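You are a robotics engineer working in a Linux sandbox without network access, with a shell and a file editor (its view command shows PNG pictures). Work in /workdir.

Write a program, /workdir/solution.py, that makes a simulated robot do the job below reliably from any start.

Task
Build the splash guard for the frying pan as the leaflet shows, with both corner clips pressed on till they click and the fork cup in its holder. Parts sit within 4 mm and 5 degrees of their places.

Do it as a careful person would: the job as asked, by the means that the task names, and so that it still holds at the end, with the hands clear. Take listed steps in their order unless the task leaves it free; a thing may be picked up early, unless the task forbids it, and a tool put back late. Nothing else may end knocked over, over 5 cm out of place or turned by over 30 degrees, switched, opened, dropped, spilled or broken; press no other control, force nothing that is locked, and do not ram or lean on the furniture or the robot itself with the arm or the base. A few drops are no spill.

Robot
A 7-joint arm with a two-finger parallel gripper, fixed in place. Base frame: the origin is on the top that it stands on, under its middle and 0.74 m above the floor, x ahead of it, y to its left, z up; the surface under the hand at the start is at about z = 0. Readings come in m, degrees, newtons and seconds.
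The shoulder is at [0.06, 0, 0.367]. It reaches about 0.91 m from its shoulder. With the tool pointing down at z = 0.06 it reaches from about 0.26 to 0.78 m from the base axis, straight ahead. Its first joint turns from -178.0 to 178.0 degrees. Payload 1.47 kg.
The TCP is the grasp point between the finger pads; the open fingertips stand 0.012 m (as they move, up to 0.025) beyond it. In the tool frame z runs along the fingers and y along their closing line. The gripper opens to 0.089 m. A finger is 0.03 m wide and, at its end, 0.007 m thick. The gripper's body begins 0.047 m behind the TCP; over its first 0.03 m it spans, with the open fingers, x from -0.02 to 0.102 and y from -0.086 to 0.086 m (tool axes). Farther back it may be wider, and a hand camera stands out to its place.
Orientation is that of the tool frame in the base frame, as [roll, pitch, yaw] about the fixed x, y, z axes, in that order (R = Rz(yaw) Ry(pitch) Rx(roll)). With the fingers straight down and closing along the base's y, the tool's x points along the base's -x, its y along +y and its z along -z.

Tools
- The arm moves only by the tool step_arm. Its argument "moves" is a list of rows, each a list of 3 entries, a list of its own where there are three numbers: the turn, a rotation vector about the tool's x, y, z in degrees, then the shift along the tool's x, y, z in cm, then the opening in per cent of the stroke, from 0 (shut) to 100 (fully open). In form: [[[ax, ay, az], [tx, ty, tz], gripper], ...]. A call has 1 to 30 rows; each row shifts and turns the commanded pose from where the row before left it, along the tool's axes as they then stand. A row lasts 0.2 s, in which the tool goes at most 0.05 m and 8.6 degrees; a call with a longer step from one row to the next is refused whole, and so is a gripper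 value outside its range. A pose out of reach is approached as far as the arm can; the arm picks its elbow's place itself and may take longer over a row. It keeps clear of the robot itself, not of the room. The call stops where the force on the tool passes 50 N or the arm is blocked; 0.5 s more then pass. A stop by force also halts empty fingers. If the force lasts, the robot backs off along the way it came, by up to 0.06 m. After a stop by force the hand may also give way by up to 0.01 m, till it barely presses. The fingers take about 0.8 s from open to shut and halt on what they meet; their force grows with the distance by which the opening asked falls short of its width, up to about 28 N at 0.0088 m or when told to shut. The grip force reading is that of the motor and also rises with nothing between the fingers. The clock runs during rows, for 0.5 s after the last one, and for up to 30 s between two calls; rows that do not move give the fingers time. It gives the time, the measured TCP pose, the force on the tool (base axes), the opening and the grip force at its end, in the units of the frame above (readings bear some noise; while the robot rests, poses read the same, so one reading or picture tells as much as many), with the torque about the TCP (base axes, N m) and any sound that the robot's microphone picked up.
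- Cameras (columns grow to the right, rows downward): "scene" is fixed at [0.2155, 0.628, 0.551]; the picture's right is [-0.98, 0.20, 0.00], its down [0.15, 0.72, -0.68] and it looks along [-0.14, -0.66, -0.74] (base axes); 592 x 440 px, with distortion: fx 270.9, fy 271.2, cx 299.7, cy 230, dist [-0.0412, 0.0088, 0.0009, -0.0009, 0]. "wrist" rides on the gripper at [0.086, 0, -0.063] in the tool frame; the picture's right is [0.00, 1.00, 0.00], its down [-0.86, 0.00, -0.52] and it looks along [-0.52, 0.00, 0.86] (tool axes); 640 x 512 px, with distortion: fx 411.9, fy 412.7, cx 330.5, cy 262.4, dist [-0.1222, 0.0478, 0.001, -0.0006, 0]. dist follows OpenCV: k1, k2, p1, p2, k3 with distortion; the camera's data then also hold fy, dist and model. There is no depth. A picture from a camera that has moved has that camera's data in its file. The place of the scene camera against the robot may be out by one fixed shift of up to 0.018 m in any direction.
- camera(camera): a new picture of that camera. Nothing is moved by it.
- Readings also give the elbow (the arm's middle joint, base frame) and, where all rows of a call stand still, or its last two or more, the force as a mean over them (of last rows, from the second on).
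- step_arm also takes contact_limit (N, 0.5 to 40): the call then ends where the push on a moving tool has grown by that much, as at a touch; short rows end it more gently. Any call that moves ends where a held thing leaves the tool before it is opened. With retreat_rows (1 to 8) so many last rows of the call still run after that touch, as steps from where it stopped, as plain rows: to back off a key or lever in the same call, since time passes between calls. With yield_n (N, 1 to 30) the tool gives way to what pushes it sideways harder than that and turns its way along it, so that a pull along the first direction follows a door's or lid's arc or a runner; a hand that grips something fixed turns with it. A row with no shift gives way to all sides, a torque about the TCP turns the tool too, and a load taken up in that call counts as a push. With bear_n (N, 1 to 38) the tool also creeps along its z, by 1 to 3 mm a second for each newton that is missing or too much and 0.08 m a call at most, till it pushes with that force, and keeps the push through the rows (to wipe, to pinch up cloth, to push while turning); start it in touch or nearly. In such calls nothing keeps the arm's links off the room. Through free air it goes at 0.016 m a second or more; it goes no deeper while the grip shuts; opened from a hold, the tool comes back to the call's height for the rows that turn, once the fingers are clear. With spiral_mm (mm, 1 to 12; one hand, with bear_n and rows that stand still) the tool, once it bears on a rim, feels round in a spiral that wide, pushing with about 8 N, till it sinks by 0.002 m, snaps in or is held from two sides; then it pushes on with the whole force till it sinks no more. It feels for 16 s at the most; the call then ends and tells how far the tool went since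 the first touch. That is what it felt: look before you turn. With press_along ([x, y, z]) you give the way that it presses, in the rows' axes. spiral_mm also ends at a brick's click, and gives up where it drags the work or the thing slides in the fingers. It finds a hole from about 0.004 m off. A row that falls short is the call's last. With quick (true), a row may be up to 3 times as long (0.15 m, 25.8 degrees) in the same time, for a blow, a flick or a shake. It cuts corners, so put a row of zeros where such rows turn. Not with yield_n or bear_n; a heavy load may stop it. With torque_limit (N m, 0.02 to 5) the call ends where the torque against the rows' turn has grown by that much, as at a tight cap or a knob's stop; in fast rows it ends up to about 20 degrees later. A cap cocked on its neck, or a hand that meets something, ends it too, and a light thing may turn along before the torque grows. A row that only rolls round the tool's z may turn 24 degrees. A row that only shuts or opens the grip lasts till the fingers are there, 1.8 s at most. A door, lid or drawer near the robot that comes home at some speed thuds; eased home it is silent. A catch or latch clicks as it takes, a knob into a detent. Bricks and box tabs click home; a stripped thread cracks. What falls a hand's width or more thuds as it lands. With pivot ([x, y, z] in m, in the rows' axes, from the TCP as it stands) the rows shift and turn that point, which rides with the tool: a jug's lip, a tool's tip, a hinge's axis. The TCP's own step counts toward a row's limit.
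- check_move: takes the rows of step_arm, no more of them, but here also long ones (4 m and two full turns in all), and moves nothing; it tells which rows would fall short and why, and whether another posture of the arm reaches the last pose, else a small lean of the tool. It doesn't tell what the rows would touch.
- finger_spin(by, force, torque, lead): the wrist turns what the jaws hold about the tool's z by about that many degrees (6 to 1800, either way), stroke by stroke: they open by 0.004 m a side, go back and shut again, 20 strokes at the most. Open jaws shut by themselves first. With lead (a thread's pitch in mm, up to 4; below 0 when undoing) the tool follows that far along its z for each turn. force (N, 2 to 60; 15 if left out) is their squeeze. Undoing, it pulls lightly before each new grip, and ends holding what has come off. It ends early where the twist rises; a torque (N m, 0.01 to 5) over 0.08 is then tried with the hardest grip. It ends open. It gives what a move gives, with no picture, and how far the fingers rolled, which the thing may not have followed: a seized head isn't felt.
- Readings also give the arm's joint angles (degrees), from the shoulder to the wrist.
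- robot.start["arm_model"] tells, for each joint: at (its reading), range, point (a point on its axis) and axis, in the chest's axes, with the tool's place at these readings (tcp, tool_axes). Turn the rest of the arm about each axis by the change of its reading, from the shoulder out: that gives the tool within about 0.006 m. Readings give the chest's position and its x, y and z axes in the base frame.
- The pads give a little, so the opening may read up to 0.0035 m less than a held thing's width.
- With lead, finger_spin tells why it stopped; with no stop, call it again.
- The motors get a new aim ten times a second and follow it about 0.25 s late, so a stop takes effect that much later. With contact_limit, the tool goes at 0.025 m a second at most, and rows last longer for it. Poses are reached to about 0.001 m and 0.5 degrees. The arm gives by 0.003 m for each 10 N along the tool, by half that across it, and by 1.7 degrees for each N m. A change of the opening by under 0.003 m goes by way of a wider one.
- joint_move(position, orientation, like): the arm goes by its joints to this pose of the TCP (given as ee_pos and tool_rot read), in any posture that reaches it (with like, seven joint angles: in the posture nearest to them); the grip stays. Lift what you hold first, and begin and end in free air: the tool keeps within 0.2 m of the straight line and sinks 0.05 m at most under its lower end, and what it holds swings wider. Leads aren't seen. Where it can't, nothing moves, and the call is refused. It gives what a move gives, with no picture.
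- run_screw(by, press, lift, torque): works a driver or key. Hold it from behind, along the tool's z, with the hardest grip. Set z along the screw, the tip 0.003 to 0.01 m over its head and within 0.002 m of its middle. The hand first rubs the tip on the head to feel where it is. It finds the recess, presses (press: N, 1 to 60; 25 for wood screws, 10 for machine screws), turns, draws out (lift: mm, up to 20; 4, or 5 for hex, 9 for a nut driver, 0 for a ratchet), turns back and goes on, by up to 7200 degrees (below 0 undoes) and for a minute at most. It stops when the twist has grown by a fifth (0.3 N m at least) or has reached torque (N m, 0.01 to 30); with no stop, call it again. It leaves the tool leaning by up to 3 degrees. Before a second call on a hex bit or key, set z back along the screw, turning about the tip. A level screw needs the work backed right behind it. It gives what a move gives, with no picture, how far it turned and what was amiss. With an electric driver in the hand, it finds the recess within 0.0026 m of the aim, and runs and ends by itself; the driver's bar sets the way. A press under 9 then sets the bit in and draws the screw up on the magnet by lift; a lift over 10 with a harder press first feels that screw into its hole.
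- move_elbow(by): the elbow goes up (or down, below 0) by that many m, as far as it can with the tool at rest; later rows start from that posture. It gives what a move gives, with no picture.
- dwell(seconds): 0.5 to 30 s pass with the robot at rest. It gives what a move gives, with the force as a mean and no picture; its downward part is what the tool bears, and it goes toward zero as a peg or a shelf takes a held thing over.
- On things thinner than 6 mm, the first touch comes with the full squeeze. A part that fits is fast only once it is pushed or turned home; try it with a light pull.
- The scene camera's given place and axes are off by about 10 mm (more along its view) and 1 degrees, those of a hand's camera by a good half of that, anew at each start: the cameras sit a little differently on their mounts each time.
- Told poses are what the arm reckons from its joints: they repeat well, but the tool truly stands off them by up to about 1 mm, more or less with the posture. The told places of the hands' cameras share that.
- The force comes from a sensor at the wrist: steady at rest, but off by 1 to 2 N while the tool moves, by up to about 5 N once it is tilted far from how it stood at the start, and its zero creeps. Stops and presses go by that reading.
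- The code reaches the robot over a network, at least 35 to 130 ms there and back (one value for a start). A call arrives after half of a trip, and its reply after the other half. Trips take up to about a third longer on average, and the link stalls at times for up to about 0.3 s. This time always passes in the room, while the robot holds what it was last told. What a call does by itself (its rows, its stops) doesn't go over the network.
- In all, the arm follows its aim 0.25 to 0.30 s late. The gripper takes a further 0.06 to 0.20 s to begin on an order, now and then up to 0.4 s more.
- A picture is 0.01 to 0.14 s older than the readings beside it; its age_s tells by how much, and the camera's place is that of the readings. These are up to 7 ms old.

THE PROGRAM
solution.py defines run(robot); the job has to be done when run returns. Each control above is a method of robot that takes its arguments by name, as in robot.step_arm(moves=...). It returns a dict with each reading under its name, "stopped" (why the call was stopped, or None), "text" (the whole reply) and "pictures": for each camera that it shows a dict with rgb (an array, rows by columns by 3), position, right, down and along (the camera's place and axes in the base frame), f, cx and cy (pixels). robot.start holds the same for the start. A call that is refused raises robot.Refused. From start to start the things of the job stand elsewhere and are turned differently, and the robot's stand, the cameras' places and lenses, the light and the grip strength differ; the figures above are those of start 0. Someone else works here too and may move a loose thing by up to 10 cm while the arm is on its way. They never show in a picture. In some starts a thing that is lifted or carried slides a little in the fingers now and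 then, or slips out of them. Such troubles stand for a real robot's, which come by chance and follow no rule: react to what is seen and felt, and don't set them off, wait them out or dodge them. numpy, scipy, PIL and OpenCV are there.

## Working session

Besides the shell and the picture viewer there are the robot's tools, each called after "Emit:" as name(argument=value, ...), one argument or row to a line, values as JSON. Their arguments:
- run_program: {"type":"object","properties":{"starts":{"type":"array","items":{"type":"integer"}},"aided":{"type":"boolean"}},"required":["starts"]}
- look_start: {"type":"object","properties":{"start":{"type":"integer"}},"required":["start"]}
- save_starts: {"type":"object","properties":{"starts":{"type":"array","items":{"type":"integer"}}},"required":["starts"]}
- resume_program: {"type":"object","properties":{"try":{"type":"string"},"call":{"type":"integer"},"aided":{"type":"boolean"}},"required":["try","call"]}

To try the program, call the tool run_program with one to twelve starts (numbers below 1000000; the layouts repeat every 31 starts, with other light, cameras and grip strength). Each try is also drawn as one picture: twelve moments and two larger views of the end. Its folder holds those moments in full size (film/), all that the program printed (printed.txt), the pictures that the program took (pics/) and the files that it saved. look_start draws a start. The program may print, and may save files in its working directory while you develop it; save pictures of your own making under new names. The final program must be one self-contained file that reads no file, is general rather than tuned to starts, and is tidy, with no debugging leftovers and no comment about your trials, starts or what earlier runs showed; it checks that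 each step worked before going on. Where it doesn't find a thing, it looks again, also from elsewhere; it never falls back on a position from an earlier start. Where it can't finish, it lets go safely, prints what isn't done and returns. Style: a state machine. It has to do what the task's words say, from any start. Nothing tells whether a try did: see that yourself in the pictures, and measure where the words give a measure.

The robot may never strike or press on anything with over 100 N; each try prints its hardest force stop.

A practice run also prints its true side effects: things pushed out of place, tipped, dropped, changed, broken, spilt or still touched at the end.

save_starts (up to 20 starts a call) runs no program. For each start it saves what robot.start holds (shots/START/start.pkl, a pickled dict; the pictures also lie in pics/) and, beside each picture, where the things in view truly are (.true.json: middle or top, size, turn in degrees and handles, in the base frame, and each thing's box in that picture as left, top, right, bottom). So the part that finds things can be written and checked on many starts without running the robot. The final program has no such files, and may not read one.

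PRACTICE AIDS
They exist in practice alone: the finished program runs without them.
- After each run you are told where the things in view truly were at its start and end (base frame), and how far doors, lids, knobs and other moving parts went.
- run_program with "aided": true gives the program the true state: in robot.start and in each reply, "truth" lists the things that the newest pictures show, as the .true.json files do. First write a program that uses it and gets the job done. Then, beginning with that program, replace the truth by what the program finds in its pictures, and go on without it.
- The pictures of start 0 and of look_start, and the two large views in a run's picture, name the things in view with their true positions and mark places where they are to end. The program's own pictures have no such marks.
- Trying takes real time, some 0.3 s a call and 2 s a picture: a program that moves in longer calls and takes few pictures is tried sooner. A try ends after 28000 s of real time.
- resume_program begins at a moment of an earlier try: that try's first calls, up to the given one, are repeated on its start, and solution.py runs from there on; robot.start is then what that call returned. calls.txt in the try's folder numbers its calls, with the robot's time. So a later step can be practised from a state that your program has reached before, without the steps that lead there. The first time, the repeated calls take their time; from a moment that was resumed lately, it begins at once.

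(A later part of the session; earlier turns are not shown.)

```bash
cd /workdir; cat src/a_geometry.py src/b_shapes.py
```

```text
"""Builds the splash guard: wide panel, two wings, two corner clips, fork cup.

Things are found by fitting edge models of them to wrist-camera pictures, grasps are
chosen with a model of the arm and of what stands round it, and a state machine runs the
leaflet's steps, checking each one before the next.  Units: m, degrees, newtons.
"""
import itertools
from collections import Counter, namedtuple
from functools import partial

import cv2
import numpy as np
from scipy.spatial import ConvexHull
from scipy.spatial.transform import Rotation

UP = np.array([0.0, 0.0, 1.0])


# ------------------------------------------------------------------------------ geometry

def turn(x=0.0, y=0.0, z=0.0):
    """The rotation matrix of a rotation vector in degrees."""
    return cv2.Rodrigues(np.radians([float(x), float(y), float(z)]))[0]


def turn_of(matrix):
    """The rotation vector of a rotation matrix, in degrees."""
    return Rotation.from_matrix(matrix).as_rotvec(degrees=True)


def wrap(angle, period=360.0):
    return (angle + period / 2) % period - period / 2


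def length(vector):
    return np.linalg.norm(vector, axis=-1)


def bearing(vector):
    return np.degrees(np.arctan2(vector[1], vector[0]))


def angle_between(a, b):
    return np.degrees(np.arccos(np.clip(a @ b / length(a) / length(b), -1, 1)))


class Pose:
    """A place p and axes R; a * b is b given in a's frame, a(points) carries points out of it."""

    def __init__(self, p=(0, 0, 0), R=None):
        self.p = np.array(p, float)
        self.R = np.eye(3) if R is None else R

    def __mul__(self, other):
        return Pose(self.p + self.R @ other.p, self.R @ other.R)

    def __call__(self, points):
        return np.asarray(points) @ self.R.T + self.p

    def local(self, points):
        return (np.asarray(points) - self.p) @ self.R

    def inverse(self):
        return Pose(-self.p @ self.R, self.R.T)

    def shifted(self, by):
        return Pose(self.p + by, self.R)

    def at_height(self, z):
        return Pose([self.p[0], self.p[1], z], self.R)

    @property
    def yaw(self):
        return bearing(self.R[:, 0])

    @property
    def tilt(self):
        return angle_between(self.R[:, 2], UP)


def level(x, y, z, yaw):
    return Pose([x, y, z], turn(z=yaw))


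def pointing_down(heading, pitch=0.0):
    """Tool axes with the fingers down and the camera facing along heading; a positive
    pitch lifts the camera and turns it towards the ground."""
    return turn(z=heading) @ np.diag([-1.0, 1.0, -1.0]) @ turn(y=pitch)


# -------------------------------------------------------------------------------- shapes

def box(x, y, z):
    return np.array(list(itertools.product(x, y, z)), float)


def prism(profile, half_width):
    """The corners of an (x, z) profile drawn out along y."""
    return np.array([[x, y, z] for x, z in profile for y in (-half_width, half_width)])


def circle(radius, z, count=48):
    """Points on a level circle, and its direction at each."""
    a = np.linspace(0, 2 * np.pi, count, endpoint=False)
    return (np.c_[radius * np.cos(a), radius * np.sin(a), np.full(count, z)],
            np.c_[-np.sin(a), np.cos(a), np.zeros(count)])


def drum(radius, low, high):
    return np.vstack([circle(radius, z, 24)[0] for z in (low, high)])


class Shape:
    """A thing made of convex pieces: points along its edges, and what it hides."""

    def __init__(self, pieces, spacing, smooth=(), rims=()):
        self.corners = np.vstack([*pieces, *smooth])
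        self.hulls = [np.unique(ConvexHull(piece).equations.round(7), axis=0)
                      for piece in [*pieces, *smooth]]
        edges = [edge for piece in pieces for edge in self._edges(piece, spacing)] + list(rims)
        self.points, self.directions = (np.vstack(part) for part in zip(*edges))

    @staticmethod
    def _edges(piece, spacing):
        hull = ConvexHull(piece)
        for i, k in itertools.product(range(len(hull.simplices)), range(3)):
            j = hull.neighbors[i, k]
            a, b = piece[np.delete(hull.simplices[i], k)]
            count = int(length(b - a) / spacing)
            if j > i and count > 1 and hull.equations[i, :3] @ hull.equations[j, :3] < 0.999:
                along = (np.arange(count)[:, None] + 0.5) / count
                yield a + along * (b - a), np.tile((b - a) / length(b - a), (count, 1))

    def edges(self, eye):
        return self.points, self.directions

    @property
    def balls(self):
        """Its edge points as balls (x, y, z, radius), for finding what it would touch."""
        return np.c_[self.points, np.zeros(len(self.points))][::2]

    def distance(self, points):
        """About how far each point is outside the shape."""
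        gaps = []
        for hull in self.hulls:
            beyond, upright = points @ hull[:, :3].T + hull[:, 3], np.abs(hull[:, 2]) < 0.01
            both = np.c_[beyond[:, upright].max(1, initial=-1), beyond[:, ~upright].max(1)]
            gaps.append(length(np.maximum(both, 0)) + np.minimum(both.max(1), 0))
        return np.min(gaps, 0)

    def hides(self, points, eye):
        hidden = np.zeros(len(points), bool)
        for hull in self.hulls:
            inside = -(points @ hull[:, :3].T + hull[:, 3] + 3e-4)
            towards = (eye - points) @ hull[:, :3].T + 1e-12
            crossing = inside / towards
            enters = np.where(towards < 0, crossing, 0).max(1)
            hidden |= np.where(towards > 0, crossing, 1).min(1) > np.maximum(enters, 0)
        return hidden


class CupShape(Shape):
    """An open tube, whose side outline depends on where it is seen from."""

    def __init__(self):
        half = CUP_HEIGHT / 2
        rims = [circle(CUP_RADIUS, half), circle(CUP_RADIUS - 0.003, half),
                circle(CUP_RADIUS - ROUNDING, ROUNDING - half)]
        super().__init__([], 0, [drum(CUP_RADIUS, -half, half)], rims)

    def edges(self, eye):
        aside = np.degrees(np.arccos(CUP_RADIUS / max(length(eye[:2]), CUP_RADIUS)))
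        side = np.c_[np.full(24, CUP_RADIUS), np.zeros(24), np.linspace(-0.038, 0.038, 24)]
        sides = [side @ turn(z=bearing(eye) + sign * aside).T for sign in (-1, 1)]
        return np.vstack([self.points, *sides]), np.vstack([self.directions, np.tile(UP, (48, 1))])


# The foot's frame: origin on the table under the middle of the wide panel's slot, x along
# the arms towards the open end, y towards the cup holder.  Loose parts have theirs in the
# middle; a wing's x points to its cut corner.
PANEL_HEIGHT, WIDE_LENGTH, WING_LENGTH = 0.150, 0.290, 0.188
CLIP_WIDTH, CLIP_HEIGHT = 0.030, 0.024
CUP_RADIUS, CUP_HEIGHT = 0.024, 0.085
ROUNDING = 0.0006       # how far inside a sharp edge a rounded one shows
ARM_Y, JAW_TOP, RING_TOP = 0.135, 0.0655, 0.032
RING = np.array([0.1354, 0.1791, 0.0])
RACK_PITCH, BOARD_TOP = 0.055, 0.008


def foot_shape():
    jaw = [(0.0019, 0.016), (0.006, 0.016), (0.006, JAW_TOP), (0.005, JAW_TOP), (0.0019, 0.06)]
    stop = prism([(0, 0.016), (0.0054, 0.016), (0.0054, 0.0454), (0.004, 0.0454), (0, 0.0358)],
                 0.006)
    pieces = [box((-0.0134, 0.0134), (-0.1526, 0.1526), (0, 0.0157))]
    for side in (-1, 1):
        y = side * ARM_Y
        pieces += [box((0.0134, 0.1982), (y - 0.0133, y + 0.0133), (0, 0.015)),
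                   stop + [0.1914, y, 0], (stop[:, [1, 0, 2]] + [0, 0.1464, 0]) * [1, side, 1]]
        for face in (-1, 1):
            pieces.append(prism(jaw, 0.0139) * [face, 1, 1] + [0, side * 0.085, 0])
            pieces += [prism(jaw, 0.0118)[:, [1, 0, 2]] * [1, face, 1] + [x, y, 0]
                       for x in (0.0401, 0.1552)]
    rims = [(points + RING, along) for points, along in
            (circle(0.0292, RING_TOP), circle(0.0262, RING_TOP))]
    return Shape(pieces, 0.004, [drum(0.0292, 0, RING_TOP) + RING], rims)


def panel_shape(span, cut=(0.0, 0.0)):
    x, z = span / 2, PANEL_HEIGHT / 2
    profile = {(-x, z), (x - cut[0], z), (x, z - cut[1]), (x, -z), (-x, -z)}
    return Shape([prism(sorted(profile), 0.0015)], 0.004)


def clip_shape():
    w, h = CLIP_WIDTH / 2, CLIP_HEIGHT / 2
    leg = np.vstack([box((0.002, w), (0.002, w), (-0.007, 0.002)),
                     box((0.005, w), (0.005, w), (-h,))])
    legs = [leg * [x, y, 1] for x in (-1, 1) for y in (-1, 1)]
    cap = box(*[(ROUNDING - w, w - ROUNDING)] * 2, (0.002 + ROUNDING, h - ROUNDING))
    return Shape([cap, *legs], 0.002)


def board_shape(x, y, *extras):
    return Shape([box((-x / 2, x / 2), (-y / 2, y / 2), (0, BOARD_TOP))], 0.005, extras)


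FOOT, CLIP, CUP = foot_shape(), clip_shape(), CupShape()
WIDE, WING = panel_shape(WIDE_LENGTH), panel_shape(WING_LENGTH, (0.060, 0.040))
RACK = board_shape(0.310, 0.170, box((-0.07, 0.07), (-0.061, 0.061), (BOARD_TOP, 0.038)))
MAT = board_shape(0.200, 0.130)
LEAFLET = Shape([prism([(0, 0), (-0.192, 0.265), (-0.192, 0)], 0.21)], 0.008)

Thing = namedtuple("Thing", "shape pose")
```

```bash
cd /workdir; cat src/c_vision.py src/d_find.py
```

```text
# -------------------------------------------------------------------------------- vision

CAMERA = Pose([0.0861, 0, -0.0635], Rotation.from_matrix(
    np.array([[0, 1, 0], [-0.8563, 0, -0.5165], [-0.5165, 0, 0.8563]]).T).as_matrix())
AREA = np.array([[-0.12, -0.42], [0.66, 0.93]])     # the part of the counter that is searched
CELL = 0.003


def tip_reach(width):
    """How far the fingertips stand beyond the TCP at this opening."""
    return 0.0247 - 0.0127 * (max(width - 0.012, 0) / 0.0767) ** 2.3


class View:
    """One wrist picture, with the camera's told pose and the correction of its mount."""

    def __init__(self, picture, told, mount, width):
        self.told, self.eye = told, told * mount
        self.focal = np.array([picture["f"], picture["fy"]])
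        self.centre = np.array([picture["cx"], picture["cy"]])
        self.dist = np.array(picture["dist"], float)
        self.colour = np.log(cv2.GaussianBlur(picture["rgb"].astype(np.float32), (0, 0), 0.7) + 15)
        self.grey = self.colour.mean(2)
        self.red = self.colour[..., 0] - self.colour[..., 1]
        self.slopes = np.dstack([cv2.Sobel(layer, -1, *order) / 8
                                 for layer in (self.grey, 0.5 * self.red)
                                 for order in ((1, 0), (0, 1))])
        self.faint = max(0.012, 2.5 * float(np.median(np.abs(self.slopes[..., :2]))))
        self.open = self._clear_of_fingers(width)
        self.maps = {}

    @property
    def tool(self):
        return self.told * CAMERA.inverse()

    def _clear_of_fingers(self, width):
        mask = np.zeros(self.grey.shape, np.uint8)
        mask[4:-4, 4:-4] = 1
        y, tip = width / 2, tip_reach(width)
        for side in (-1, 1):
            for piece in (box((-0.016, 0.018), (y - 0.001, y + 0.013), (-0.03, tip + 0.001)),
                          box((-0.016, 0.020), (y - 0.005, y + 0.030), (-0.045, tip - 0.037))):
                pixels = self.project(self.tool(piece * [1, side, 1]))
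                cv2.fillConvexPoly(mask, cv2.convexHull(pixels.astype(np.int32)), 0)
        return mask

    def project(self, points):
        q = self.eye.local(points)
        xy = q[..., :2] / np.maximum(q[..., 2:], 1e-3)
        x, y = xy[..., 0], xy[..., 1]
        r2 = np.minimum(x * x + y * y, 3.0)
        k1, k2, p1, p2, k3 = self.dist
        gain = 1 + r2 * (k1 + r2 * (k2 + r2 * k3))
        bent = np.stack([x * gain + 2 * p1 * x * y + p2 * (r2 + 2 * x * x),
                         y * gain + p1 * (r2 + 2 * y * y) + 2 * p2 * x * y], -1)
        return np.clip(bent * self.focal + self.centre, -2000, 2000)

    def shows(self, point):
        return self.sample(self.open, self.project(point[None]))[0, 0] > 0

    def point_at(self, pixel, z):
        """Where the ray through a pixel meets the plane at height z."""
        xy = cv2.undistortPoints(((pixel - self.centre) / self.focal)[None], np.eye(3), self.dist)
        ray = self.eye.R @ [*xy.ravel(), 1]
        return self.eye.p + ray * (z - self.eye.p[2]) / min(ray[2], -1e-3)

    @staticmethod
    def sample(layer, pixels):
        pixels = pixels.astype(np.float32).reshape(-1, pixels.shape[-2], 2)
        return cv2.remap(layer, pixels, None, cv2.INTER_LINEAR)

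    def from_above(self, layer, z, cell):
        """A layer of the picture laid on the plane at height z, and where that is seen."""
        x, y = (np.arange(low + CELL / 2, high, CELL) for low, high in AREA.T)
        pixels = self.project(np.stack(np.meshgrid(x, y, [z], indexing="ij"), -1)[:, :, 0])
        scale = round(CELL / cell)
        pixels = cv2.resize(pixels.astype(np.float32), None, fx=scale, fy=scale)
        return self.sample(layer, pixels), self.sample(self.open, pixels)

    def edge_map(self, z):
        """Edges on the plane at height z as complex numbers of twice their direction."""
        if z not in self.maps:
            grey, seen = self.from_above(self.grey, z, CELL / 3)
            slope = (cv2.Sobel(grey, -1, 0, 1) + 1j * cv2.Sobel(grey, -1, 1, 0)) / 8
            field = -slope ** 2 / (np.abs(slope) ** 2 + (2 * self.faint) ** 2) * seen
            layers = cv2.GaussianBlur(np.dstack([field.real, field.imag, seen]), (0, 0), 2.5)
            self.maps[z] = layers[1::3, 1::3].astype(np.float32)
        return self.maps[z]

    def outline(self, shape, pose, others=()):
        """The shape's edge points that this picture shows: in its frame, as pixels, normals."""
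        eye = pose.local(self.eye.p)
        points, directions = shape.edges(eye)
        pixels = self.project(pose(points))
        along = self.project(pose(points + 1e-3 * directions)) - pixels
        scale = self.focal[0] * 1e-3 / length(points - eye)
        keep = (self.sample(self.open, pixels)[0] > 0) & (length(along) > 0.3 * scale)
        keep[keep] = ~shape.hides(points[keep], eye)
        for other, place in others:
            keep[keep] = ~other.hides(place.local(pose(points[keep])), place.local(self.eye.p))
        normals = along[keep, ::-1] * [-1, 1] / length(along[keep])[:, None]
        return points[keep], pixels[keep], normals

    def nearest_edges(self, pixels, normals, radius):
        """For each pixel: how far along its normal a like-turned edge lies, and if any does."""
        steps = np.arange(-radius - 0.5, radius + 0.6, 0.5)
        n, t = normals[:, None], normals[:, None, ::-1] * [-1, 1]
        slopes = sum(self.sample(self.slopes, pixels[:, None] + steps[:, None] * n + k * t)
                     for k in (-1.5, 0, 1.5)).reshape(len(pixels), len(steps), 2, 2) / 3
        across, along = (np.abs((slopes * d[:, :, None]).sum(-1)).max(-1) for d in (n, t))
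        before, here, after = across[:, :-2], across[:, 1:-1], across[:, 2:]
        peak = (here >= before) & (here > after) & (here > self.faint + 1.5 * along[:, 1:-1])
        merit = peak * np.sqrt(np.minimum(here, 0.2)) * np.exp(-1.4 * (steps[1:-1] / radius) ** 2)
        best = np.arange(len(pixels)), merit.argmax(1)
        bend = np.minimum(before[best] - 2 * here[best] + after[best], -1e-9)
        shift = np.clip(0.25 * (before[best] - after[best]) / bend, -0.5, 0.5)
        return steps[1:-1][best[1]] + shift, peak[best]

    def matches(self, shape, pose, radius, others=()):
        """Edge points of the shape with the pixel and normal of the edge found for each."""
        points, pixels, normals = self.outline(shape, pose, others)
        if len(points) < 8:
            return points[:0], pixels[:0], normals[:0], 0
        offset, found = self.nearest_edges(pixels, normals, radius)
        pixels = pixels + offset[:, None] * normals
        return points[found], pixels[found], normals[found], len(points)


def support(shape, pose, views, others=(), radius=1.5):
    """The share of the shape's visible edges that the pictures bear out."""
    found, shown = np.sum([(len(match[0]), match[3]) for match in
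                           (view.matches(shape, pose, radius, others) for view in views)], axis=0)
    return found / max(shown, 25)


def robust_step(misses, count, scale, offset, spread):
    """One Gauss-Newton step on pixel misses, with the prior offset ~ N(0, spread)."""
    miss = misses(np.zeros(count))
    slope = np.stack([misses(0.01 * unit * spread) - miss for unit in np.eye(count)], 1) / 0.01
    step = np.zeros(count)
    for _ in range(5):
        weight = 0.15 / (1 + ((miss + slope @ step) / scale) ** 2)
        step = -np.linalg.solve(slope.T @ (slope * weight[:, None]) + np.eye(count),
                                slope.T @ (weight * miss) + offset / spread)
    return step * spread


def nudged(pose, change):
    return Pose(pose.p + change[:3], turn(*change[3:]) @ pose.R)


FLAT = np.array([0.02, 0.02, 1e-6, 1e-3, 1e-3, 10])     # how far a fit may move: m, degrees
FREE = np.array([0.02, 0.02, 0.005, 8, 8, 10])
STANDING = np.array([0.01, 0.003, 0.001, 2, 0.3, 1])


def fit(shape, guess, views, spread, others=(), radii=(8, 5, 3, 2), axes=np.eye(3)):
    """The pose near guess at which the shape lies on the pictures' edges.  spread tells how
    far it may shift along and turn about each of the axes."""
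    both = np.kron(np.eye(2), axes)
    offset = np.zeros(6)
    for radius in radii:
        found = [view.matches(shape, nudged(guess, both @ offset), radius, others)[:3]
                 for view in views]

        def misses(step):
            pose = nudged(guess, both @ (offset + step))
            return np.concatenate([((view.project(pose(points)) - pixels) * normals).sum(1)
                                   for view, (points, pixels, normals) in zip(views, found)])

        offset = offset + robust_step(misses, 6, radius / 3, offset, np.asarray(spread))
    return nudged(guess, both @ offset)


def best_fit(shape, guesses, views, spread, others=(), **options):
    """The best-supported of the fits that begin at the guesses, with its support."""
    poses = [fit(shape, guess, views, spread, others, **options) for guess in guesses]
    return max(((pose, support(shape, pose, views, others)) for pose in poses),
               key=lambda pair: pair[1], default=(None, 0.0))


def calibrate(foot, views):
    """The camera's mount and the foot's pose that agree with pictures from several sides."""
    spread = np.array([0.02, 0.02, 1e-4, 1e-3, 1e-3, 5] + [0.005] * 3 + [0.6] * 3)
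    offset = np.zeros(12)

    def apply(change):
        mount = nudged(Pose(), change[6:])
        for view in views:
            view.eye = view.told * mount
        return nudged(foot, change[:6]), mount

    for radius in (16, 14, 12, 10, 8, 6, 4, 3, 2, 2):
        pose = apply(offset)[0]
        found = [view.matches(FOOT, pose, radius)[:3] for view in views]

        def misses(step):
            pose = apply(offset + step)[0]
            return np.concatenate([((view.project(pose(points)) - pixels) * normals).sum(1)
                                   for view, (points, pixels, normals) in zip(views, found)])

        offset += robust_step(misses, 12, radius / 3, offset, spread)
    for view in views:
        view.maps.clear()
    return apply(offset)


def level_edges(shape, heights, where=lambda points: True):
    """The shape's level edges at these heights, as a template for sweep."""
    flat = (np.abs(shape.directions[:, 2]) < 0.1) & where(shape.points)
    chosen = [flat & (np.abs(shape.points[:, 2] - z) < 0.001) for z in heights]
    return [(z, shape.points[pick], shape.directions[pick]) for z, pick in zip(heights, chosen)]


def sweep(template, views, yaws, count, within=None):
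    """The likeliest (x, y, yaw) of a template of level edges anywhere on the counter."""
    middle = np.vstack([points for _, points, _ in template]).mean(0) * [1, 1, 0]
    half = int(max(length((points - middle)[:, :2]).max() for _, points, _ in template) / CELL) + 2
    maps = [sum(view.edge_map(z) for view in views) for z, _, _ in template]
    maps = [layers[..., :2] / (layers[..., 2:] + 0.5) for layers in maps]
    best, best_yaw = (np.zeros(maps[0].shape[:2], np.float32) for _ in range(2))
    for yaw in yaws:
        R, score = turn(z=yaw), 0
        for (_, points, directions), field in zip(template, maps):
            i, j = (np.round((points - middle) @ R.T / CELL).astype(int) + half).T[:2]
            twice = 2 * np.radians(bearing((directions @ R.T).T))
            for part, values in enumerate((np.cos(twice), np.sin(twice))):
                kernel = np.zeros((2 * half + 1,) * 2, np.float32)
                np.add.at(kernel, (i, j), values)
                score = score + cv2.filter2D(field[..., part], -1, kernel,
                                             borderType=cv2.BORDER_CONSTANT)
        best_yaw[score > best] = yaw
        best = np.maximum(best, score)
    peaks = np.argwhere((best == cv2.dilate(best, np.ones((5, 5)))) & (best > 0))
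    places = []
    for i, j in peaks[np.argsort(-best[tuple(peaks.T)])]:
        place = level(*(AREA[0] + CELL * np.array([i + 0.5, j + 0.5])), 0, best_yaw[i, j])
        if within is None or within(place.p):
            places.append(place * Pose(-middle))
        if len(places) == count:
            break
    return places


# ------------------------------------------------------------------------ finding things
# Each finder takes pictures and the things known so far, and gives a new Thing or None.

SURE = 0.62             # the support at which a fit is believed
LYING = turn(y=90)


def believed(shape, pose, share, least=SURE):
    return Thing(shape, pose) if share >= least else None


def find_foot(views, known):
    guesses = sweep(level_edges(FOOT, (0.0155, RING_TOP, JAW_TOP)), views, range(0, 360, 3), 4)
    return believed(FOOT, *best_fit(FOOT, guesses, views, [0.02, 0.02, 0.005, 0.6, 0.6, 10], known))


def find_board(shape, views, known):
    guesses = sweep(level_edges(shape, (BOARD_TOP,)), views, range(0, 180, 3), 4)
    return believed(shape, *best_fit(shape, guesses, views, FLAT, known), 0.55)


def find_leaflet(views, known):
    guesses = sweep(level_edges(LEAFLET, (0.0,), lambda points: points[:, 0] > -0.001), views,
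                    range(-45, 46, 2), 8, lambda p: p[0] < 0.25 and p[1] > 0.25)
    return believed(LEAFLET, *best_fit(LEAFLET, guesses, views, FLAT, known), 0.4)


def ground(point, known):
    """The height of what a thing at this point rests on: a board or the counter."""
    return max([BOARD_TOP for shape, pose in known if shape in (RACK, MAT)
                and shape.distance(pose.local([[*point[:2], 0.004]]))[0] < 0], default=0.0)


def resting(shape, R, point, known):
    """The shape turned by R, resting at point."""
    return Pose(point, R).at_height(ground(point, known) - (shape.corners @ R[2]).min())


def settled(thing, views, known):
    """The thing fitted flat on its support, unless the pictures show that it leans."""
    shape, pose = thing
    axes = np.vstack([pose.R.T, -pose.R.T])
    top = axes[axes[:, 2].argmax()]
    if angle_between(top, UP) > 8:
        return thing
    R = turn(*np.degrees(np.cross(top, UP))) @ pose.R
    flat = fit(shape, resting(shape, R, pose.p, known), views, FLAT, known, (5, 3, 2))
    better = support(shape, pose, views, known) - support(shape, flat, views, known)
    return thing if better > 0.15 else Thing(shape, flat)


def likeliest(shape, guesses, views, known, count):
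    """The count guesses whose edges lie nearest to edges of the pictures."""
    return sorted(guesses, key=lambda pose: -support(shape, pose, views, known, 2.5))[:count]


def find_panel(views, known):
    """The clearest panel that stands in a slot of the rack and is not yet known."""
    best = None, 0.0, None
    for rack in (pose for shape, pose in known if shape is RACK):
        views = sorted(views, key=lambda view: length(view.eye.p - rack.p))[:3]
        for y in (-RACK_PITCH, 0, RACK_PITCH):
            slot = rack * Pose([0, y, BOARD_TOP])
            if any(shape in (WIDE, WING) and abs(slot.local(pose.p)[1]) < 0.02
                   and length(slot.p - pose.p) < 0.15 for shape, pose in known):
                continue
            for shape, yaws in ((WIDE, (0,)), (WING, (0, 180))):
                guesses = [slot * Pose([x, 0, 0], turn(x=lean)) * level(0, 0, PANEL_HEIGHT / 2, yaw)
                           for x in np.arange(-0.03, 0.031, 0.006) for lean in (-2, 0, 2)
                           for yaw in yaws]
                guesses = likeliest(shape, guesses, views, known, 3)
                fitted = best_fit(shape, guesses, views, STANDING, known, axes=rack.R)
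                best = max(best, (*fitted, shape), key=lambda option: option[1])
    return believed(best[2], *best[:2], 0.5)


def red_spots(view, known):
    """Where red patches of about a clip's size lie, other than on the known things."""
    _, _, stats, centres = cv2.connectedComponentsWithStats(np.uint8(view.red > 0.55) & view.open)
    for area, pixel in zip(stats[1:, cv2.CC_STAT_AREA], centres[1:]):
        point = view.point_at(pixel, 0.016)
        point = view.point_at(pixel, 0.016 + ground(point, known))
        size = area / (CLIP_WIDTH * view.focal[0] / view.eye.local(point)[2]) ** 2
        if (0.4 < size < 2.6 and ((AREA[0] < point[:2]) & (point[:2] < AREA[1])).all()
                and not any(shape.hides(pose.local([point]), pose.local(view.eye.p))[0]
                            for shape, pose in known if shape in (CLIP, LEAFLET))):
            yield point


def find_clip(views, known):
    for view in reversed(views):
        for point in red_spots(view, known):
            showing = [other for other in views if any(
                length(spot - point) < 0.015 for spot in red_spots(other, known))]
            options = []
            for R, period, bonus in ((np.eye(3), 90, 0.05), (LYING, 360, 0), (turn(y=180), 90, 0)):
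                guesses = [resting(CLIP, turn(z=yaw) @ R, point, known)
                           for yaw in range(0, period, 15)]
                guesses = [fit(CLIP, guess, [view], FLAT, known, (6, 3)) for guess in guesses]
                pose, share = best_fit(CLIP, likeliest(CLIP, guesses, showing, known, 2),
                                       showing, FREE, known, radii=(4, 3, 2))
                options.append((share + bonus, pose))
            share, pose = max(options, key=lambda option: option[0])
            if share >= 0.58:
                return settled(Thing(CLIP, pose), showing, known)
    return None


def find_cup(views, known):
    def vacant(point):
        return all(shape.distance(pose.local([[*point[:2], 0.02]]))[0] > 0.015
                   for shape, pose in known if shape not in (RACK, MAT))

    rims = sweep([(0.089, *circle(CUP_RADIUS - 0.0015, 0))], views, [0], 4, vacant)
    guesses = [resting(CUP, np.eye(3), rim.p, known) for rim in rims]
    pose, share = best_fit(CUP, guesses, views, FREE, known)
    if share < 0.7:
        outline = level_edges(Shape([box((-0.0425, 0.0425), (-0.02, 0.02), (0, 0.03))], 0.004),
                              (0.03,))
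        guesses = [resting(CUP, place.R @ LYING, place.p, known)
                   for place in sweep(outline, views, range(0, 180, 8), 6, vacant)]
        pose, share = max((pose, share), best_fit(CUP, guesses, views, FREE, known),
                          key=lambda option: option[1])
    return settled(Thing(CUP, pose), views, known) if share >= 0.55 else None


FINDERS = {FOOT: find_foot, RACK: partial(find_board, RACK), MAT: partial(find_board, MAT),
           LEAFLET: find_leaflet, WIDE: find_panel, WING: find_panel, CUP: find_cup,
           CLIP: find_clip}


def confirmed(thing, view, others):
    """The thing as it stands in a new picture; None if that shows it gone."""
    shape, pose = thing
    shown = len(view.outline(shape, pose, others)[0])
    if shown < 0.7 * len(view.outline(shape, pose)[0]) or shown < 50 or not view.shows(pose.p):
        return thing
    before = support(shape, pose, [view], others)
    if before >= SURE:
        return thing
    moved, share = best_fit(shape, [pose], [view], FLAT, others)
    return Thing(shape, moved) if share >= max(SURE, before + 0.15) else (
        thing if max(share, before) > 0.4 else None)


def refitted(thing, view, others):
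    """The loose part fitted to a close picture; None if that does not show it there."""
    shape, pose = thing
    if shape in (WIDE, WING):
        guesses = [pose * Pose([x, y, 0]) for x in (0, -0.005, 0.005) for y in (0, -0.002, 0.002)]
        return believed(shape, *best_fit(shape, likeliest(shape, guesses, [view], others, 3), [view],
                                         STANDING / 2, others, axes=pose.R), 0.55)
    guesses = [pose.shifted([x, y, 0]) for x, y in
               ((0, 0), (0.004, 0), (-0.004, 0), (0, 0.004), (0, -0.004))]
    spread = FLAT + [0, 0, 0.001, 1, 1, 0] * np.array(5 < pose.tilt % 90 < 85)
    return believed(shape, *best_fit(shape, guesses, [view], spread, others, radii=(12, 6, 3, 2)), 0.5)


def mouth_first(pose, views):
    """A lying cup's pose, turned so that its z points out of its darker, open end."""
    def shade(end):
        disc = end(np.vstack([circle(radius, CUP_HEIGHT / 2, 8)[0] for radius in (0.005, 0.01)]))
        shades = [np.median(view.sample(view.grey, view.project(disc))) - np.median(view.grey)
                  for view in views if view.shows(disc[0])
                  and angle_between(view.eye.p - disc[0], end.R[:, 2]) < 78]
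        return np.mean(shades) if shades else -0.5

    return min(pose, pose * Pose(R=turn(x=180)), key=shade)


def in_hand(held, view):
    """The held part as the picture shows it to lie in the fingers, in the tool frame."""
    shape, tool = held.shape, view.tool
    guesses = [(tool * held.pose).shifted(-UP * drop) for drop in (0, 0.003, 0.006, 0.009)]
    (slid, share), (turned, turned_share) = (
        best_fit(shape, guesses, [view], [0.004, 0.001, 0.006, 0.3, pitch, 0.3],
                 radii=(16, 8, 4, 2), axes=tool.R) for pitch in (0.3, 8))
    if turned_share > share + 0.12:
        slid, share = turned, turned_share
    return Thing(shape, tool.inverse() * slid) if share > 0.5 else held


def near_place(shape, place, views, others):
    """The part where it stands at or on its place, seated or not; None if it is not there."""
    if shape in (WIDE, WING):
        half = shape.corners[:, 0].max()
        offsets = [Pose([0, y, 0]) for y in (0, -0.002, 0.002)] + [
            Pose([x, 0, half * np.radians(abs(tilt))], turn(y=tilt))
            for tilt in (-9, -6, -3, 3, 6, 9) for x in (-0.008, 0, 0.008)]
        spread = STANDING * [1, 1, 3, 1, 6, 1]
    else:
        offsets = [Pose([0, 0, z]) for z in (0, 0.004, 0.008, 0.014, 0.022)]
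        spread = FREE * [0.2, 0.2, 1, 0.3, 0.3, 0.3]
    home = best_fit(shape, [place * offset for offset in offsets[:3]], views, spread / 3, others,
                    axes=place.R)
    guesses = likeliest(shape, [place * offset for offset in offsets], views, others, 4)
    astray = best_fit(shape, guesses, views, spread, others, axes=place.R)
    return believed(shape, *(astray if astray[1] > home[1] + 0.1 else home), 0.55)
```

```bash
cd /workdir; cat src/e_arm.py src/f_plan.py
```

```text
# ------------------------------------------------------------------------------- the arm

STROKE = 0.089
SHOULDER = np.array([0.06, 0.0, 0.367])
BEHIND = -0.22          # no link goes farther back than this
FIXTURES = [Thing(Shape([piece], 0.05), Pose()) for piece in (
    box((-2, 2), (-2, 2), (-0.1, 0)),                   # the counter
    box((-0.15, 0.138), (-0.14, 0.215), (0, 0.1)),      # the robot's stand
    drum(0.04, 0, 1.2) + [-0.11, 0.165, 0])]            # the post on it
COLUMN = Thing(Shape([drum(0.08, 0, 0.43) + SHOULDER * [1, 1, 0]], 0.05), Pose())


class Setback(Exception):
    """A step did not go as it should."""


def finger_balls(width):
    """The fingers as balls (x, y, z, radius) in the tool frame."""
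    y, tip = width / 2, tip_reach(width)
    return np.array([[x, side * (y + out), tip - back, radius] for side in (-1, 1)
                     for out, back, radius, across in (
                         (0.0035, 0.004, 0.003, (-0.012, -0.004, 0.004, 0.012)),
                         (0.005, 0.018, 0.007, (-0.009, 0.009)),
                         (0.008, 0.034, 0.010, (-0.008, 0.008)))
                     for x in across])


def hand_balls(width):
    """The knuckles, the gripper's body and the camera as balls in the tool frame."""
    y = width / 2
    pairs = [(y + 0.012, -0.028, 0.018), (y + 0.021, -0.055, 0.021), (y / 2 + 0.035, -0.08, 0.022),
             (0.025, -0.125, 0.04)]
    return np.array([[0, side * out, z, radius] for out, z, radius in pairs for side in (-1, 1)]
                    + [[0.086, 0, -0.066, 0.026], [0.06, 0, -0.1, 0.02], [0, 0, -0.17, 0.045]])


def placed(pose, balls):
    return np.c_[pose(balls[:, :3]), balls[:, 3]]


def clearance(balls, obstacles):
    """The least distance of the balls from the obstacles."""
    return min((shape.distance(pose.local(balls[:, :3])) - balls[:, 3]).min()
               for shape, pose in obstacles)


class Chain:
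    """The arm's joints: where they put the tool and the links, and which reach a pose."""

    def __init__(self, start):
        model = start["arm_model"]
        chest = Pose(start["chest position"], np.array(start["chest axes"]).T)
        self.zero = np.array(model["at"])
        self.low, self.high = np.array(model["range"]).T + [[4], [-4]]
        self.low[3], self.high[3] = 28, self.high[3] + 2
        self.points = chest(model["point"])
        self.axes = np.array(model["axis"]) @ chest.R.T
        self.axes /= length(self.axes)[:, None]
        self.tool = chest * Pose(model["tcp"], np.array(model["tool_axes"]).T)

    def forward(self, joints):
        """The tool's pose, and a point and the direction of each joint's axis."""
        moved, points, axes = Pose(), [], []
        for point, axis, change in zip(self.points, self.axes, joints - self.zero):
            points.append(moved(point))
            axes.append(moved.R @ axis)
            R = turn(*(axis * change))
            moved = moved * Pose(point - R @ point, R)
        return moved * self.tool, np.array(points), np.array(axes)

    def solve(self, goal, seed):
        """Joints near seed that reach goal, with the third one kept; None if there are none."""
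        joints, free = np.array(seed, float), [0, 1, 3, 4, 5, 6]
        for _ in range(25):
            tool, points, axes = self.forward(joints)
            miss = np.r_[goal.p - tool.p, 0.3 * cv2.Rodrigues(goal.R @ tool.R.T)[0].ravel()]
            if length(miss) < 3e-4:
                return joints if ((self.low < joints) & (joints < self.high)).all() else None
            J = np.hstack([np.cross(axes, tool.p - points), 0.3 * axes])[free].T
            step = np.degrees(np.linalg.solve(J.T @ J + 1e-4 * np.eye(6), J.T @ miss))
            joints[free] += step / max(1.0, np.abs(step).max() / 20)
        return None

    def postures(self, goal):
        """Elbow-up joints that reach goal, the plainest first."""
        wrist = goal([0, 0, -0.247]) - SHOULDER
        if length(wrist) < 0.77:
            azimuth = bearing(wrist)
            roll = wrap(270 + azimuth - bearing(goal.R[:, 1]))
            for swivel in (0, 25, -25):
                joints = self.solve(goal, [azimuth - swivel, 15, swivel, 110, 0, 55, roll])
                if joints is not None:
                    yield joints

    def room(self, joints, width, obstacles, load=None):
        """How far the arm, its hand and a Thing held in it stay from everything."""
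        tool, points, axes = self.forward(joints)
        upper = np.c_[np.linspace(points[1], points[3], 4)[1:], np.full(3, 0.065)]
        fore = np.vstack([np.linspace(points[4] - 0.34 * axes[4], points[4], 7),
                          points[6] - 0.08 * axes[6]])
        balls = [np.c_[fore, np.full(8, 0.06)], placed(tool, hand_balls(width)),
                 placed(tool, finger_balls(width) - [0, 0, 0, 0.004])]
        if load:
            balls.append(placed(tool * load.pose, load.shape.balls))
        balls = np.vstack(balls)
        both = np.vstack([upper, balls])
        return min(clearance(both, FIXTURES + obstacles), clearance(balls[7:], [COLUMN]),
                   (both[:, 0] - both[:, 3]).min() - BEHIND)

    def route(self, start, end, room, depth=0):
        """Joint waypoints from start to end, between which the tool stays up and clear."""
        path = np.linspace(start, end, 2 * int(np.abs(end - start).max() / 12) + 5)
        tools = [self.forward(joints)[0] for joints in path]
        places = np.array([tool.p for tool in tools])
        sinks = min(places[[0, -1], 2]) - places[:, 2].min()
        strays = length(places - np.linspace(places[0], places[-1], len(path))).max()
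        blocked = min(map(room, path[1:-1])) < min(0.008, room(start) - 0.001, room(end) - 0.001)
        if sinks < 0.02 and strays < 0.13 and not blocked:
            return [end]
        tool = tools[len(path) // 2]
        out = (tool.p - SHOULDER) * [1, 1, 0]
        out *= np.clip(length(out), 0.33, 0.68) / length(out)
        height = max(places[[0, -1], 2]) + 0.04 * blocked
        middle = self.solve(Pose(SHOULDER + out, tool.R).at_height(height), (start + end) / 2)
        if middle is None or depth == 3:
            raise Setback("there is no free way for the arm")
        return self.route(start, middle, room, depth + 1) + self.route(middle, end, room, depth + 1)


class Arm:
    """The robot's controls, in terms of poses in the base frame."""

    def __init__(self, robot):
        self.robot, self.chain = robot, Chain(robot.start)
        self.reading = robot.start
        self.aim, self.opening = self.tool, STROKE
        self.mount = Pose()
        self.skew = robot.start["pictures"]["wrist"]["position"] - self.tool(CAMERA.p)

    @property
    def tool(self):
        axes = Rotation.from_euler("xyz", self.reading["tool_rot"], degrees=True).as_matrix()
        return Pose(self.reading["ee_pos"], axes)

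    @property
    def joints(self):
        return np.array(self.reading["joint angles"])

    @property
    def width(self):
        return self.reading["gripper_width"]

    def rows(self, goal, speed):
        """The rows of a straight move from the present aim to goal."""
        way, spin = goal.p - self.aim.p, turn_of(self.aim.R.T @ goal.R)
        count = int(max(length(way) / (0.2 * speed), length(spin) / 5)) + 1
        return [[list(spin / count), list(100 * way / count @ self.aim.R @ turn(*spin * i / count)),
                 100 * self.opening / STROKE] for i in range(count)]

    def still(self, count):
        return [[[0, 0, 0], [0, 0, 0], 100 * self.opening / STROKE]] * count

    def run_rows(self, rows, **options):
        """Runs the rows; tells why they were stopped, if they were."""
        for first in range(0, len(rows), 30):
            self.reading = self.robot.step_arm(moves=rows[first:first + 30], **options)
            if self.reading["stopped"]:
                return self.reading["stopped"]
        return None

    def line(self, goal, speed=0.12, **options):
        """Moves straight to goal; tells why it was stopped, if it was."""
        stopped = self.run_rows(self.rows(goal, speed) + self.still(1), **options)
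        if stopped:
            way, spin = goal.p - self.aim.p, turn_of(self.aim.R.T @ goal.R)
            done = np.clip((self.tool.p - self.aim.p) @ way / max(way @ way, 1e-9), 0, 1)
            goal = Pose(self.aim.p + done * way, self.aim.R @ turn(*spin * done))
        self.aim = goal
        return stopped

    def move(self, goal, speed=0.12):
        """Moves straight to goal through free air."""
        if self.line(goal, speed) or length(self.tool.p - goal.p) > 0.005:
            raise Setback(f"a move fell short ({self.reading['stopped']})")

    def set_opening(self, opening):
        self.opening = min(opening, STROKE)
        self.run_rows(self.still(2))

    def travel(self, joints, obstacles, load=None):
        """Goes by the joints to a posture, round what is in the way."""
        def room(at):
            return self.chain.room(at, self.width, obstacles, load)

        for waypoint in self.chain.route(self.joints, joints, room):
            goal = self.chain.forward(waypoint)[0]
            angles = Rotation.from_matrix(goal.R).as_euler("xyz", degrees=True)
            self.reading = self.robot.joint_move(
                position=list(goal.p), orientation=list(angles), like=list(waypoint))
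            self.aim = self.tool if self.reading["stopped"] else goal
            if self.reading["stopped"]:
                raise Setback(f"the arm was stopped on its way ({self.reading['stopped']})")

    def view(self):
        """A wrist picture, taken at rest."""
        self.reading = self.robot.dwell(seconds=0.5)
        picture = self.robot.camera(camera="wrist")["pictures"]["wrist"]
        axes = Rotation.from_matrix(np.c_[picture["right"], picture["down"], picture["along"]])
        told = Pose(picture["position"] - self.skew, axes.as_matrix())
        return View(picture, told, self.mount, self.width)

    def look(self, target, distance, heading, obstacles, load=None):
        """A picture of target from about this distance and heading."""
        for aside, pitch in itertools.product((0, 25, -25, 50, -50, 90, -90, 180),
                                              (10, 0, 25, -15, 45)):
            R = pointing_down(heading + aside, pitch)
            goal = Pose(target - R @ CAMERA([0, 0, distance]), R)
            for joints in self.chain.postures(goal):
                if goal.p[2] > 0.24 and self.chain.room(joints, self.width, obstacles, load) > 0.02:
                    self.travel(joints, obstacles, load)
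                    return self.view()
        raise Setback("there is no place to look from")


# ------------------------------------------------------------------------------ planning

# How a part is handled: its gripped width, the opening to come with, the height on its axis
# at which it is held and how far inside the fingertips, the hand's pitches, the turns about
# its axis under which it looks the same, and how far over the grip the hand stops to look.
Handling = namedtuple("Handling", "width opening hold inset pitches turns hover")
ANY_PITCH = sorted(range(-180, 61, 15), key=abs)
HANDLING = {WIDE: Handling(0.003, 0.026, 0.055, 0.0245, (0, 15, 30), (0, 180), 0.13),
            WING: Handling(0.003, 0.026, 0.055, 0.0245, (0, 15, 30), (0,), 0.13),
            CLIP: Handling(0.030, 0.050, 0.0035, 0.0, ANY_PITCH, range(0, 360, 90), 0.085),
            CUP: Handling(0.0475, 0.068, 0.018, 0.008, ANY_PITCH, range(0, 360, 15), 0.085)}
CARRY_HEIGHT = 0.205    # of a carried part's lowest point: over the finished guard
STEEPEST = 62           # the hand's greatest lean
LEAST_ROOM = 0.003

Step = namedtuple("Step", "name shape place")
STEPS = [Step("the wide panel", WIDE, level(0, 0, 0.091, 90)),
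         Step("the wing by the holder", WING, level(0.0965, ARM_Y, 0.091, 0)),
         Step("the other wing", WING, level(0.0965, -ARM_Y, 0.091, 0)),
         Step("the clip by the holder", CLIP, level(0, ARM_Y, 0.164, 0)),
         Step("the other clip", CLIP, level(0, -ARM_Y, 0.164, 0)),
         Step("the fork cup", CUP, level(*RING[:2], 0.0525, 0))]

# A stop is a part's pose with the tool's pose and the joints straight over it.  A transfer
# takes a part from one stop to another, with grip as the tool's pose in the part's frame.
Stop = namedtuple("Stop", "pose top joints cost")
Transfer = namedtuple("Transfer", "thing grip pick place cost")


def alike(shape, pose):
    """The poses in which the part looks the same."""
    if shape is CUP and pose.tilt > 45:
        pose = pose * Pose(R=turn(z=bearing(pose.R[2])))
    return [pose * Pose(R=turn(z=angle)) for angle in HANDLING[shape].turns]


def grips(shape, pitch):
    """The tool's poses in the part's frame for this pitch of the hand."""
    how = HANDLING[shape]
    for heading in (0, 180) if shape is WING else (0,):
        grip = (Pose([0, 0, how.hold], pointing_down(heading, pitch))
                * Pose([0, 0, how.inset - tip_reach(how.width)]))
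        if clearance(placed(grip, hand_balls(how.width)[2:]), [Thing(shape, Pose())]) > 0:
            yield grip


class Planner:
    """Chooses how one part is gripped, so that it can be both taken and put down."""

    def __init__(self, arm, obstacles, failed):
        self.chain, self.joints = arm.chain, arm.joints
        self.obstacles, self.failed, self.stops = obstacles, failed, {}

    def stop(self, shape, pose, grip):
        """The hand's way straight down to a part at pose; None if it is not free."""
        tool, width = pose * grip, HANDLING[shape].opening
        lean = angle_between(tool.R[:, 2], -UP)
        if lean > STEEPEST or abs(tool.R[2, 1]) > 0.3 or clearance(
                placed(tool, hand_balls(width)), FIXTURES + self.obstacles) < LEAST_ROOM:
            return None
        top = tool.shifted(UP * max(CARRY_HEIGHT - pose(shape.corners)[:, 2].min(), 0.05))
        for joints in self.chain.postures(tool):
            room, wrist = 0.02, joints[4]
            for z in np.linspace(tool.p[2], top.p[2], 4):
                joints = self.chain.solve(tool.at_height(z), joints)
                if joints is None or abs(joints[4] - wrist) > 70:
                    break
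                room = min(room, self.chain.room(joints, width, self.obstacles))
            else:
                if room >= LEAST_ROOM:
                    strain = abs(joints[2]) / 2 + max(abs(joints[6]) - 155, 0)
                    tried = sum(length(top.p - other.p) < 0.02 and length(turn_of(top.R.T @ other.R)) < 10
                                for other in self.failed)
                    return Stop(pose, top, joints, lean + strain + 1500 * (0.02 - room) + 60 * tried)
        return None

    def stops_at(self, shape, pose, grip):
        key = tuple(np.r_[pose.p, pose.R.ravel(), grip.p, grip.R.ravel()].round(4))
        if key not in self.stops:
            options = (self.stop(shape, same, grip) for same in alike(shape, pose))
            self.stops[key] = [stop for stop in options if stop]
        return self.stops[key]

    def direct(self, thing, place):
        """The easiest transfer of the thing to place, if there is one."""
        shape, best = thing.shape, None
        for pitch in HANDLING[shape].pitches:
            if best and best.cost < 2 * abs(pitch) - thing.pose.tilt - place.tilt:
                break
            for grip in grips(shape, pitch):
                for pick in self.stops_at(shape, thing.pose, grip):
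                    for put in self.stops_at(shape, place, grip):
                        swing = np.abs(np.diff([self.joints, pick.joints, put.joints], axis=0))
                        cost = pick.cost + put.cost + swing.max(1) @ [0.02, 0.08]
                        if not best or cost < best.cost:
                            best = Transfer(thing, grip, pick, put, cost)
        return best

    def free_spots(self):
        """Level places in easy reach with the most room round them."""
        points = np.array(list(itertools.product(np.arange(0.24, 0.41, 0.02),
                                                 np.arange(-0.3, 0.66, 0.02), [0.03])))
        rooms = np.min([shape.distance(pose.local(points)) for shape, pose in
                        FIXTURES[1:] + self.obstacles if shape is not MAT], 0)
        merit = np.minimum(rooms, 0.16) - 0.4 * np.abs(length((points - SHOULDER)[:, :2]) - 0.53)
        spots = []
        for point in points[np.argsort(-merit)][rooms[np.argsort(-merit)] > 0.07]:
            under = {ground(point + offset, self.obstacles) for offset in circle(0.048, 0, 12)[0]}
            if len(under) == 1 and all(length(point - spot) > 0.07 for spot in spots):
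                spots.append(point)
                if len(spots) == 3:
                    break
        return spots

    def detour(self, thing, place):
        """A transfer to a free spot from which the thing can go on to place."""
        shape = thing.shape
        spots = self.free_spots() if shape in (CLIP, CUP) else []

        def parked(R, yaws):
            return [resting(shape, turn(z=yaw) @ R, spot, self.obstacles)
                    for spot in spots for yaw in yaws]

        def by_way_of(start, poses, leads_on):
            transfers = filter(None, (self.direct(start, pose) for pose in poses))
            return next((transfer for transfer in transfers
                         if leads_on(Thing(shape, transfer.place.pose))), None)

        def standing(start):
            return by_way_of(start, parked(np.eye(3), (0, 30, 60) if shape is CLIP else (0,)),
                             lambda there: self.direct(there, place))

        return standing(thing) or by_way_of(
            thing, parked(LYING, range(0, 360, 45)),
            lambda there: self.direct(there, place) or standing(there))
```

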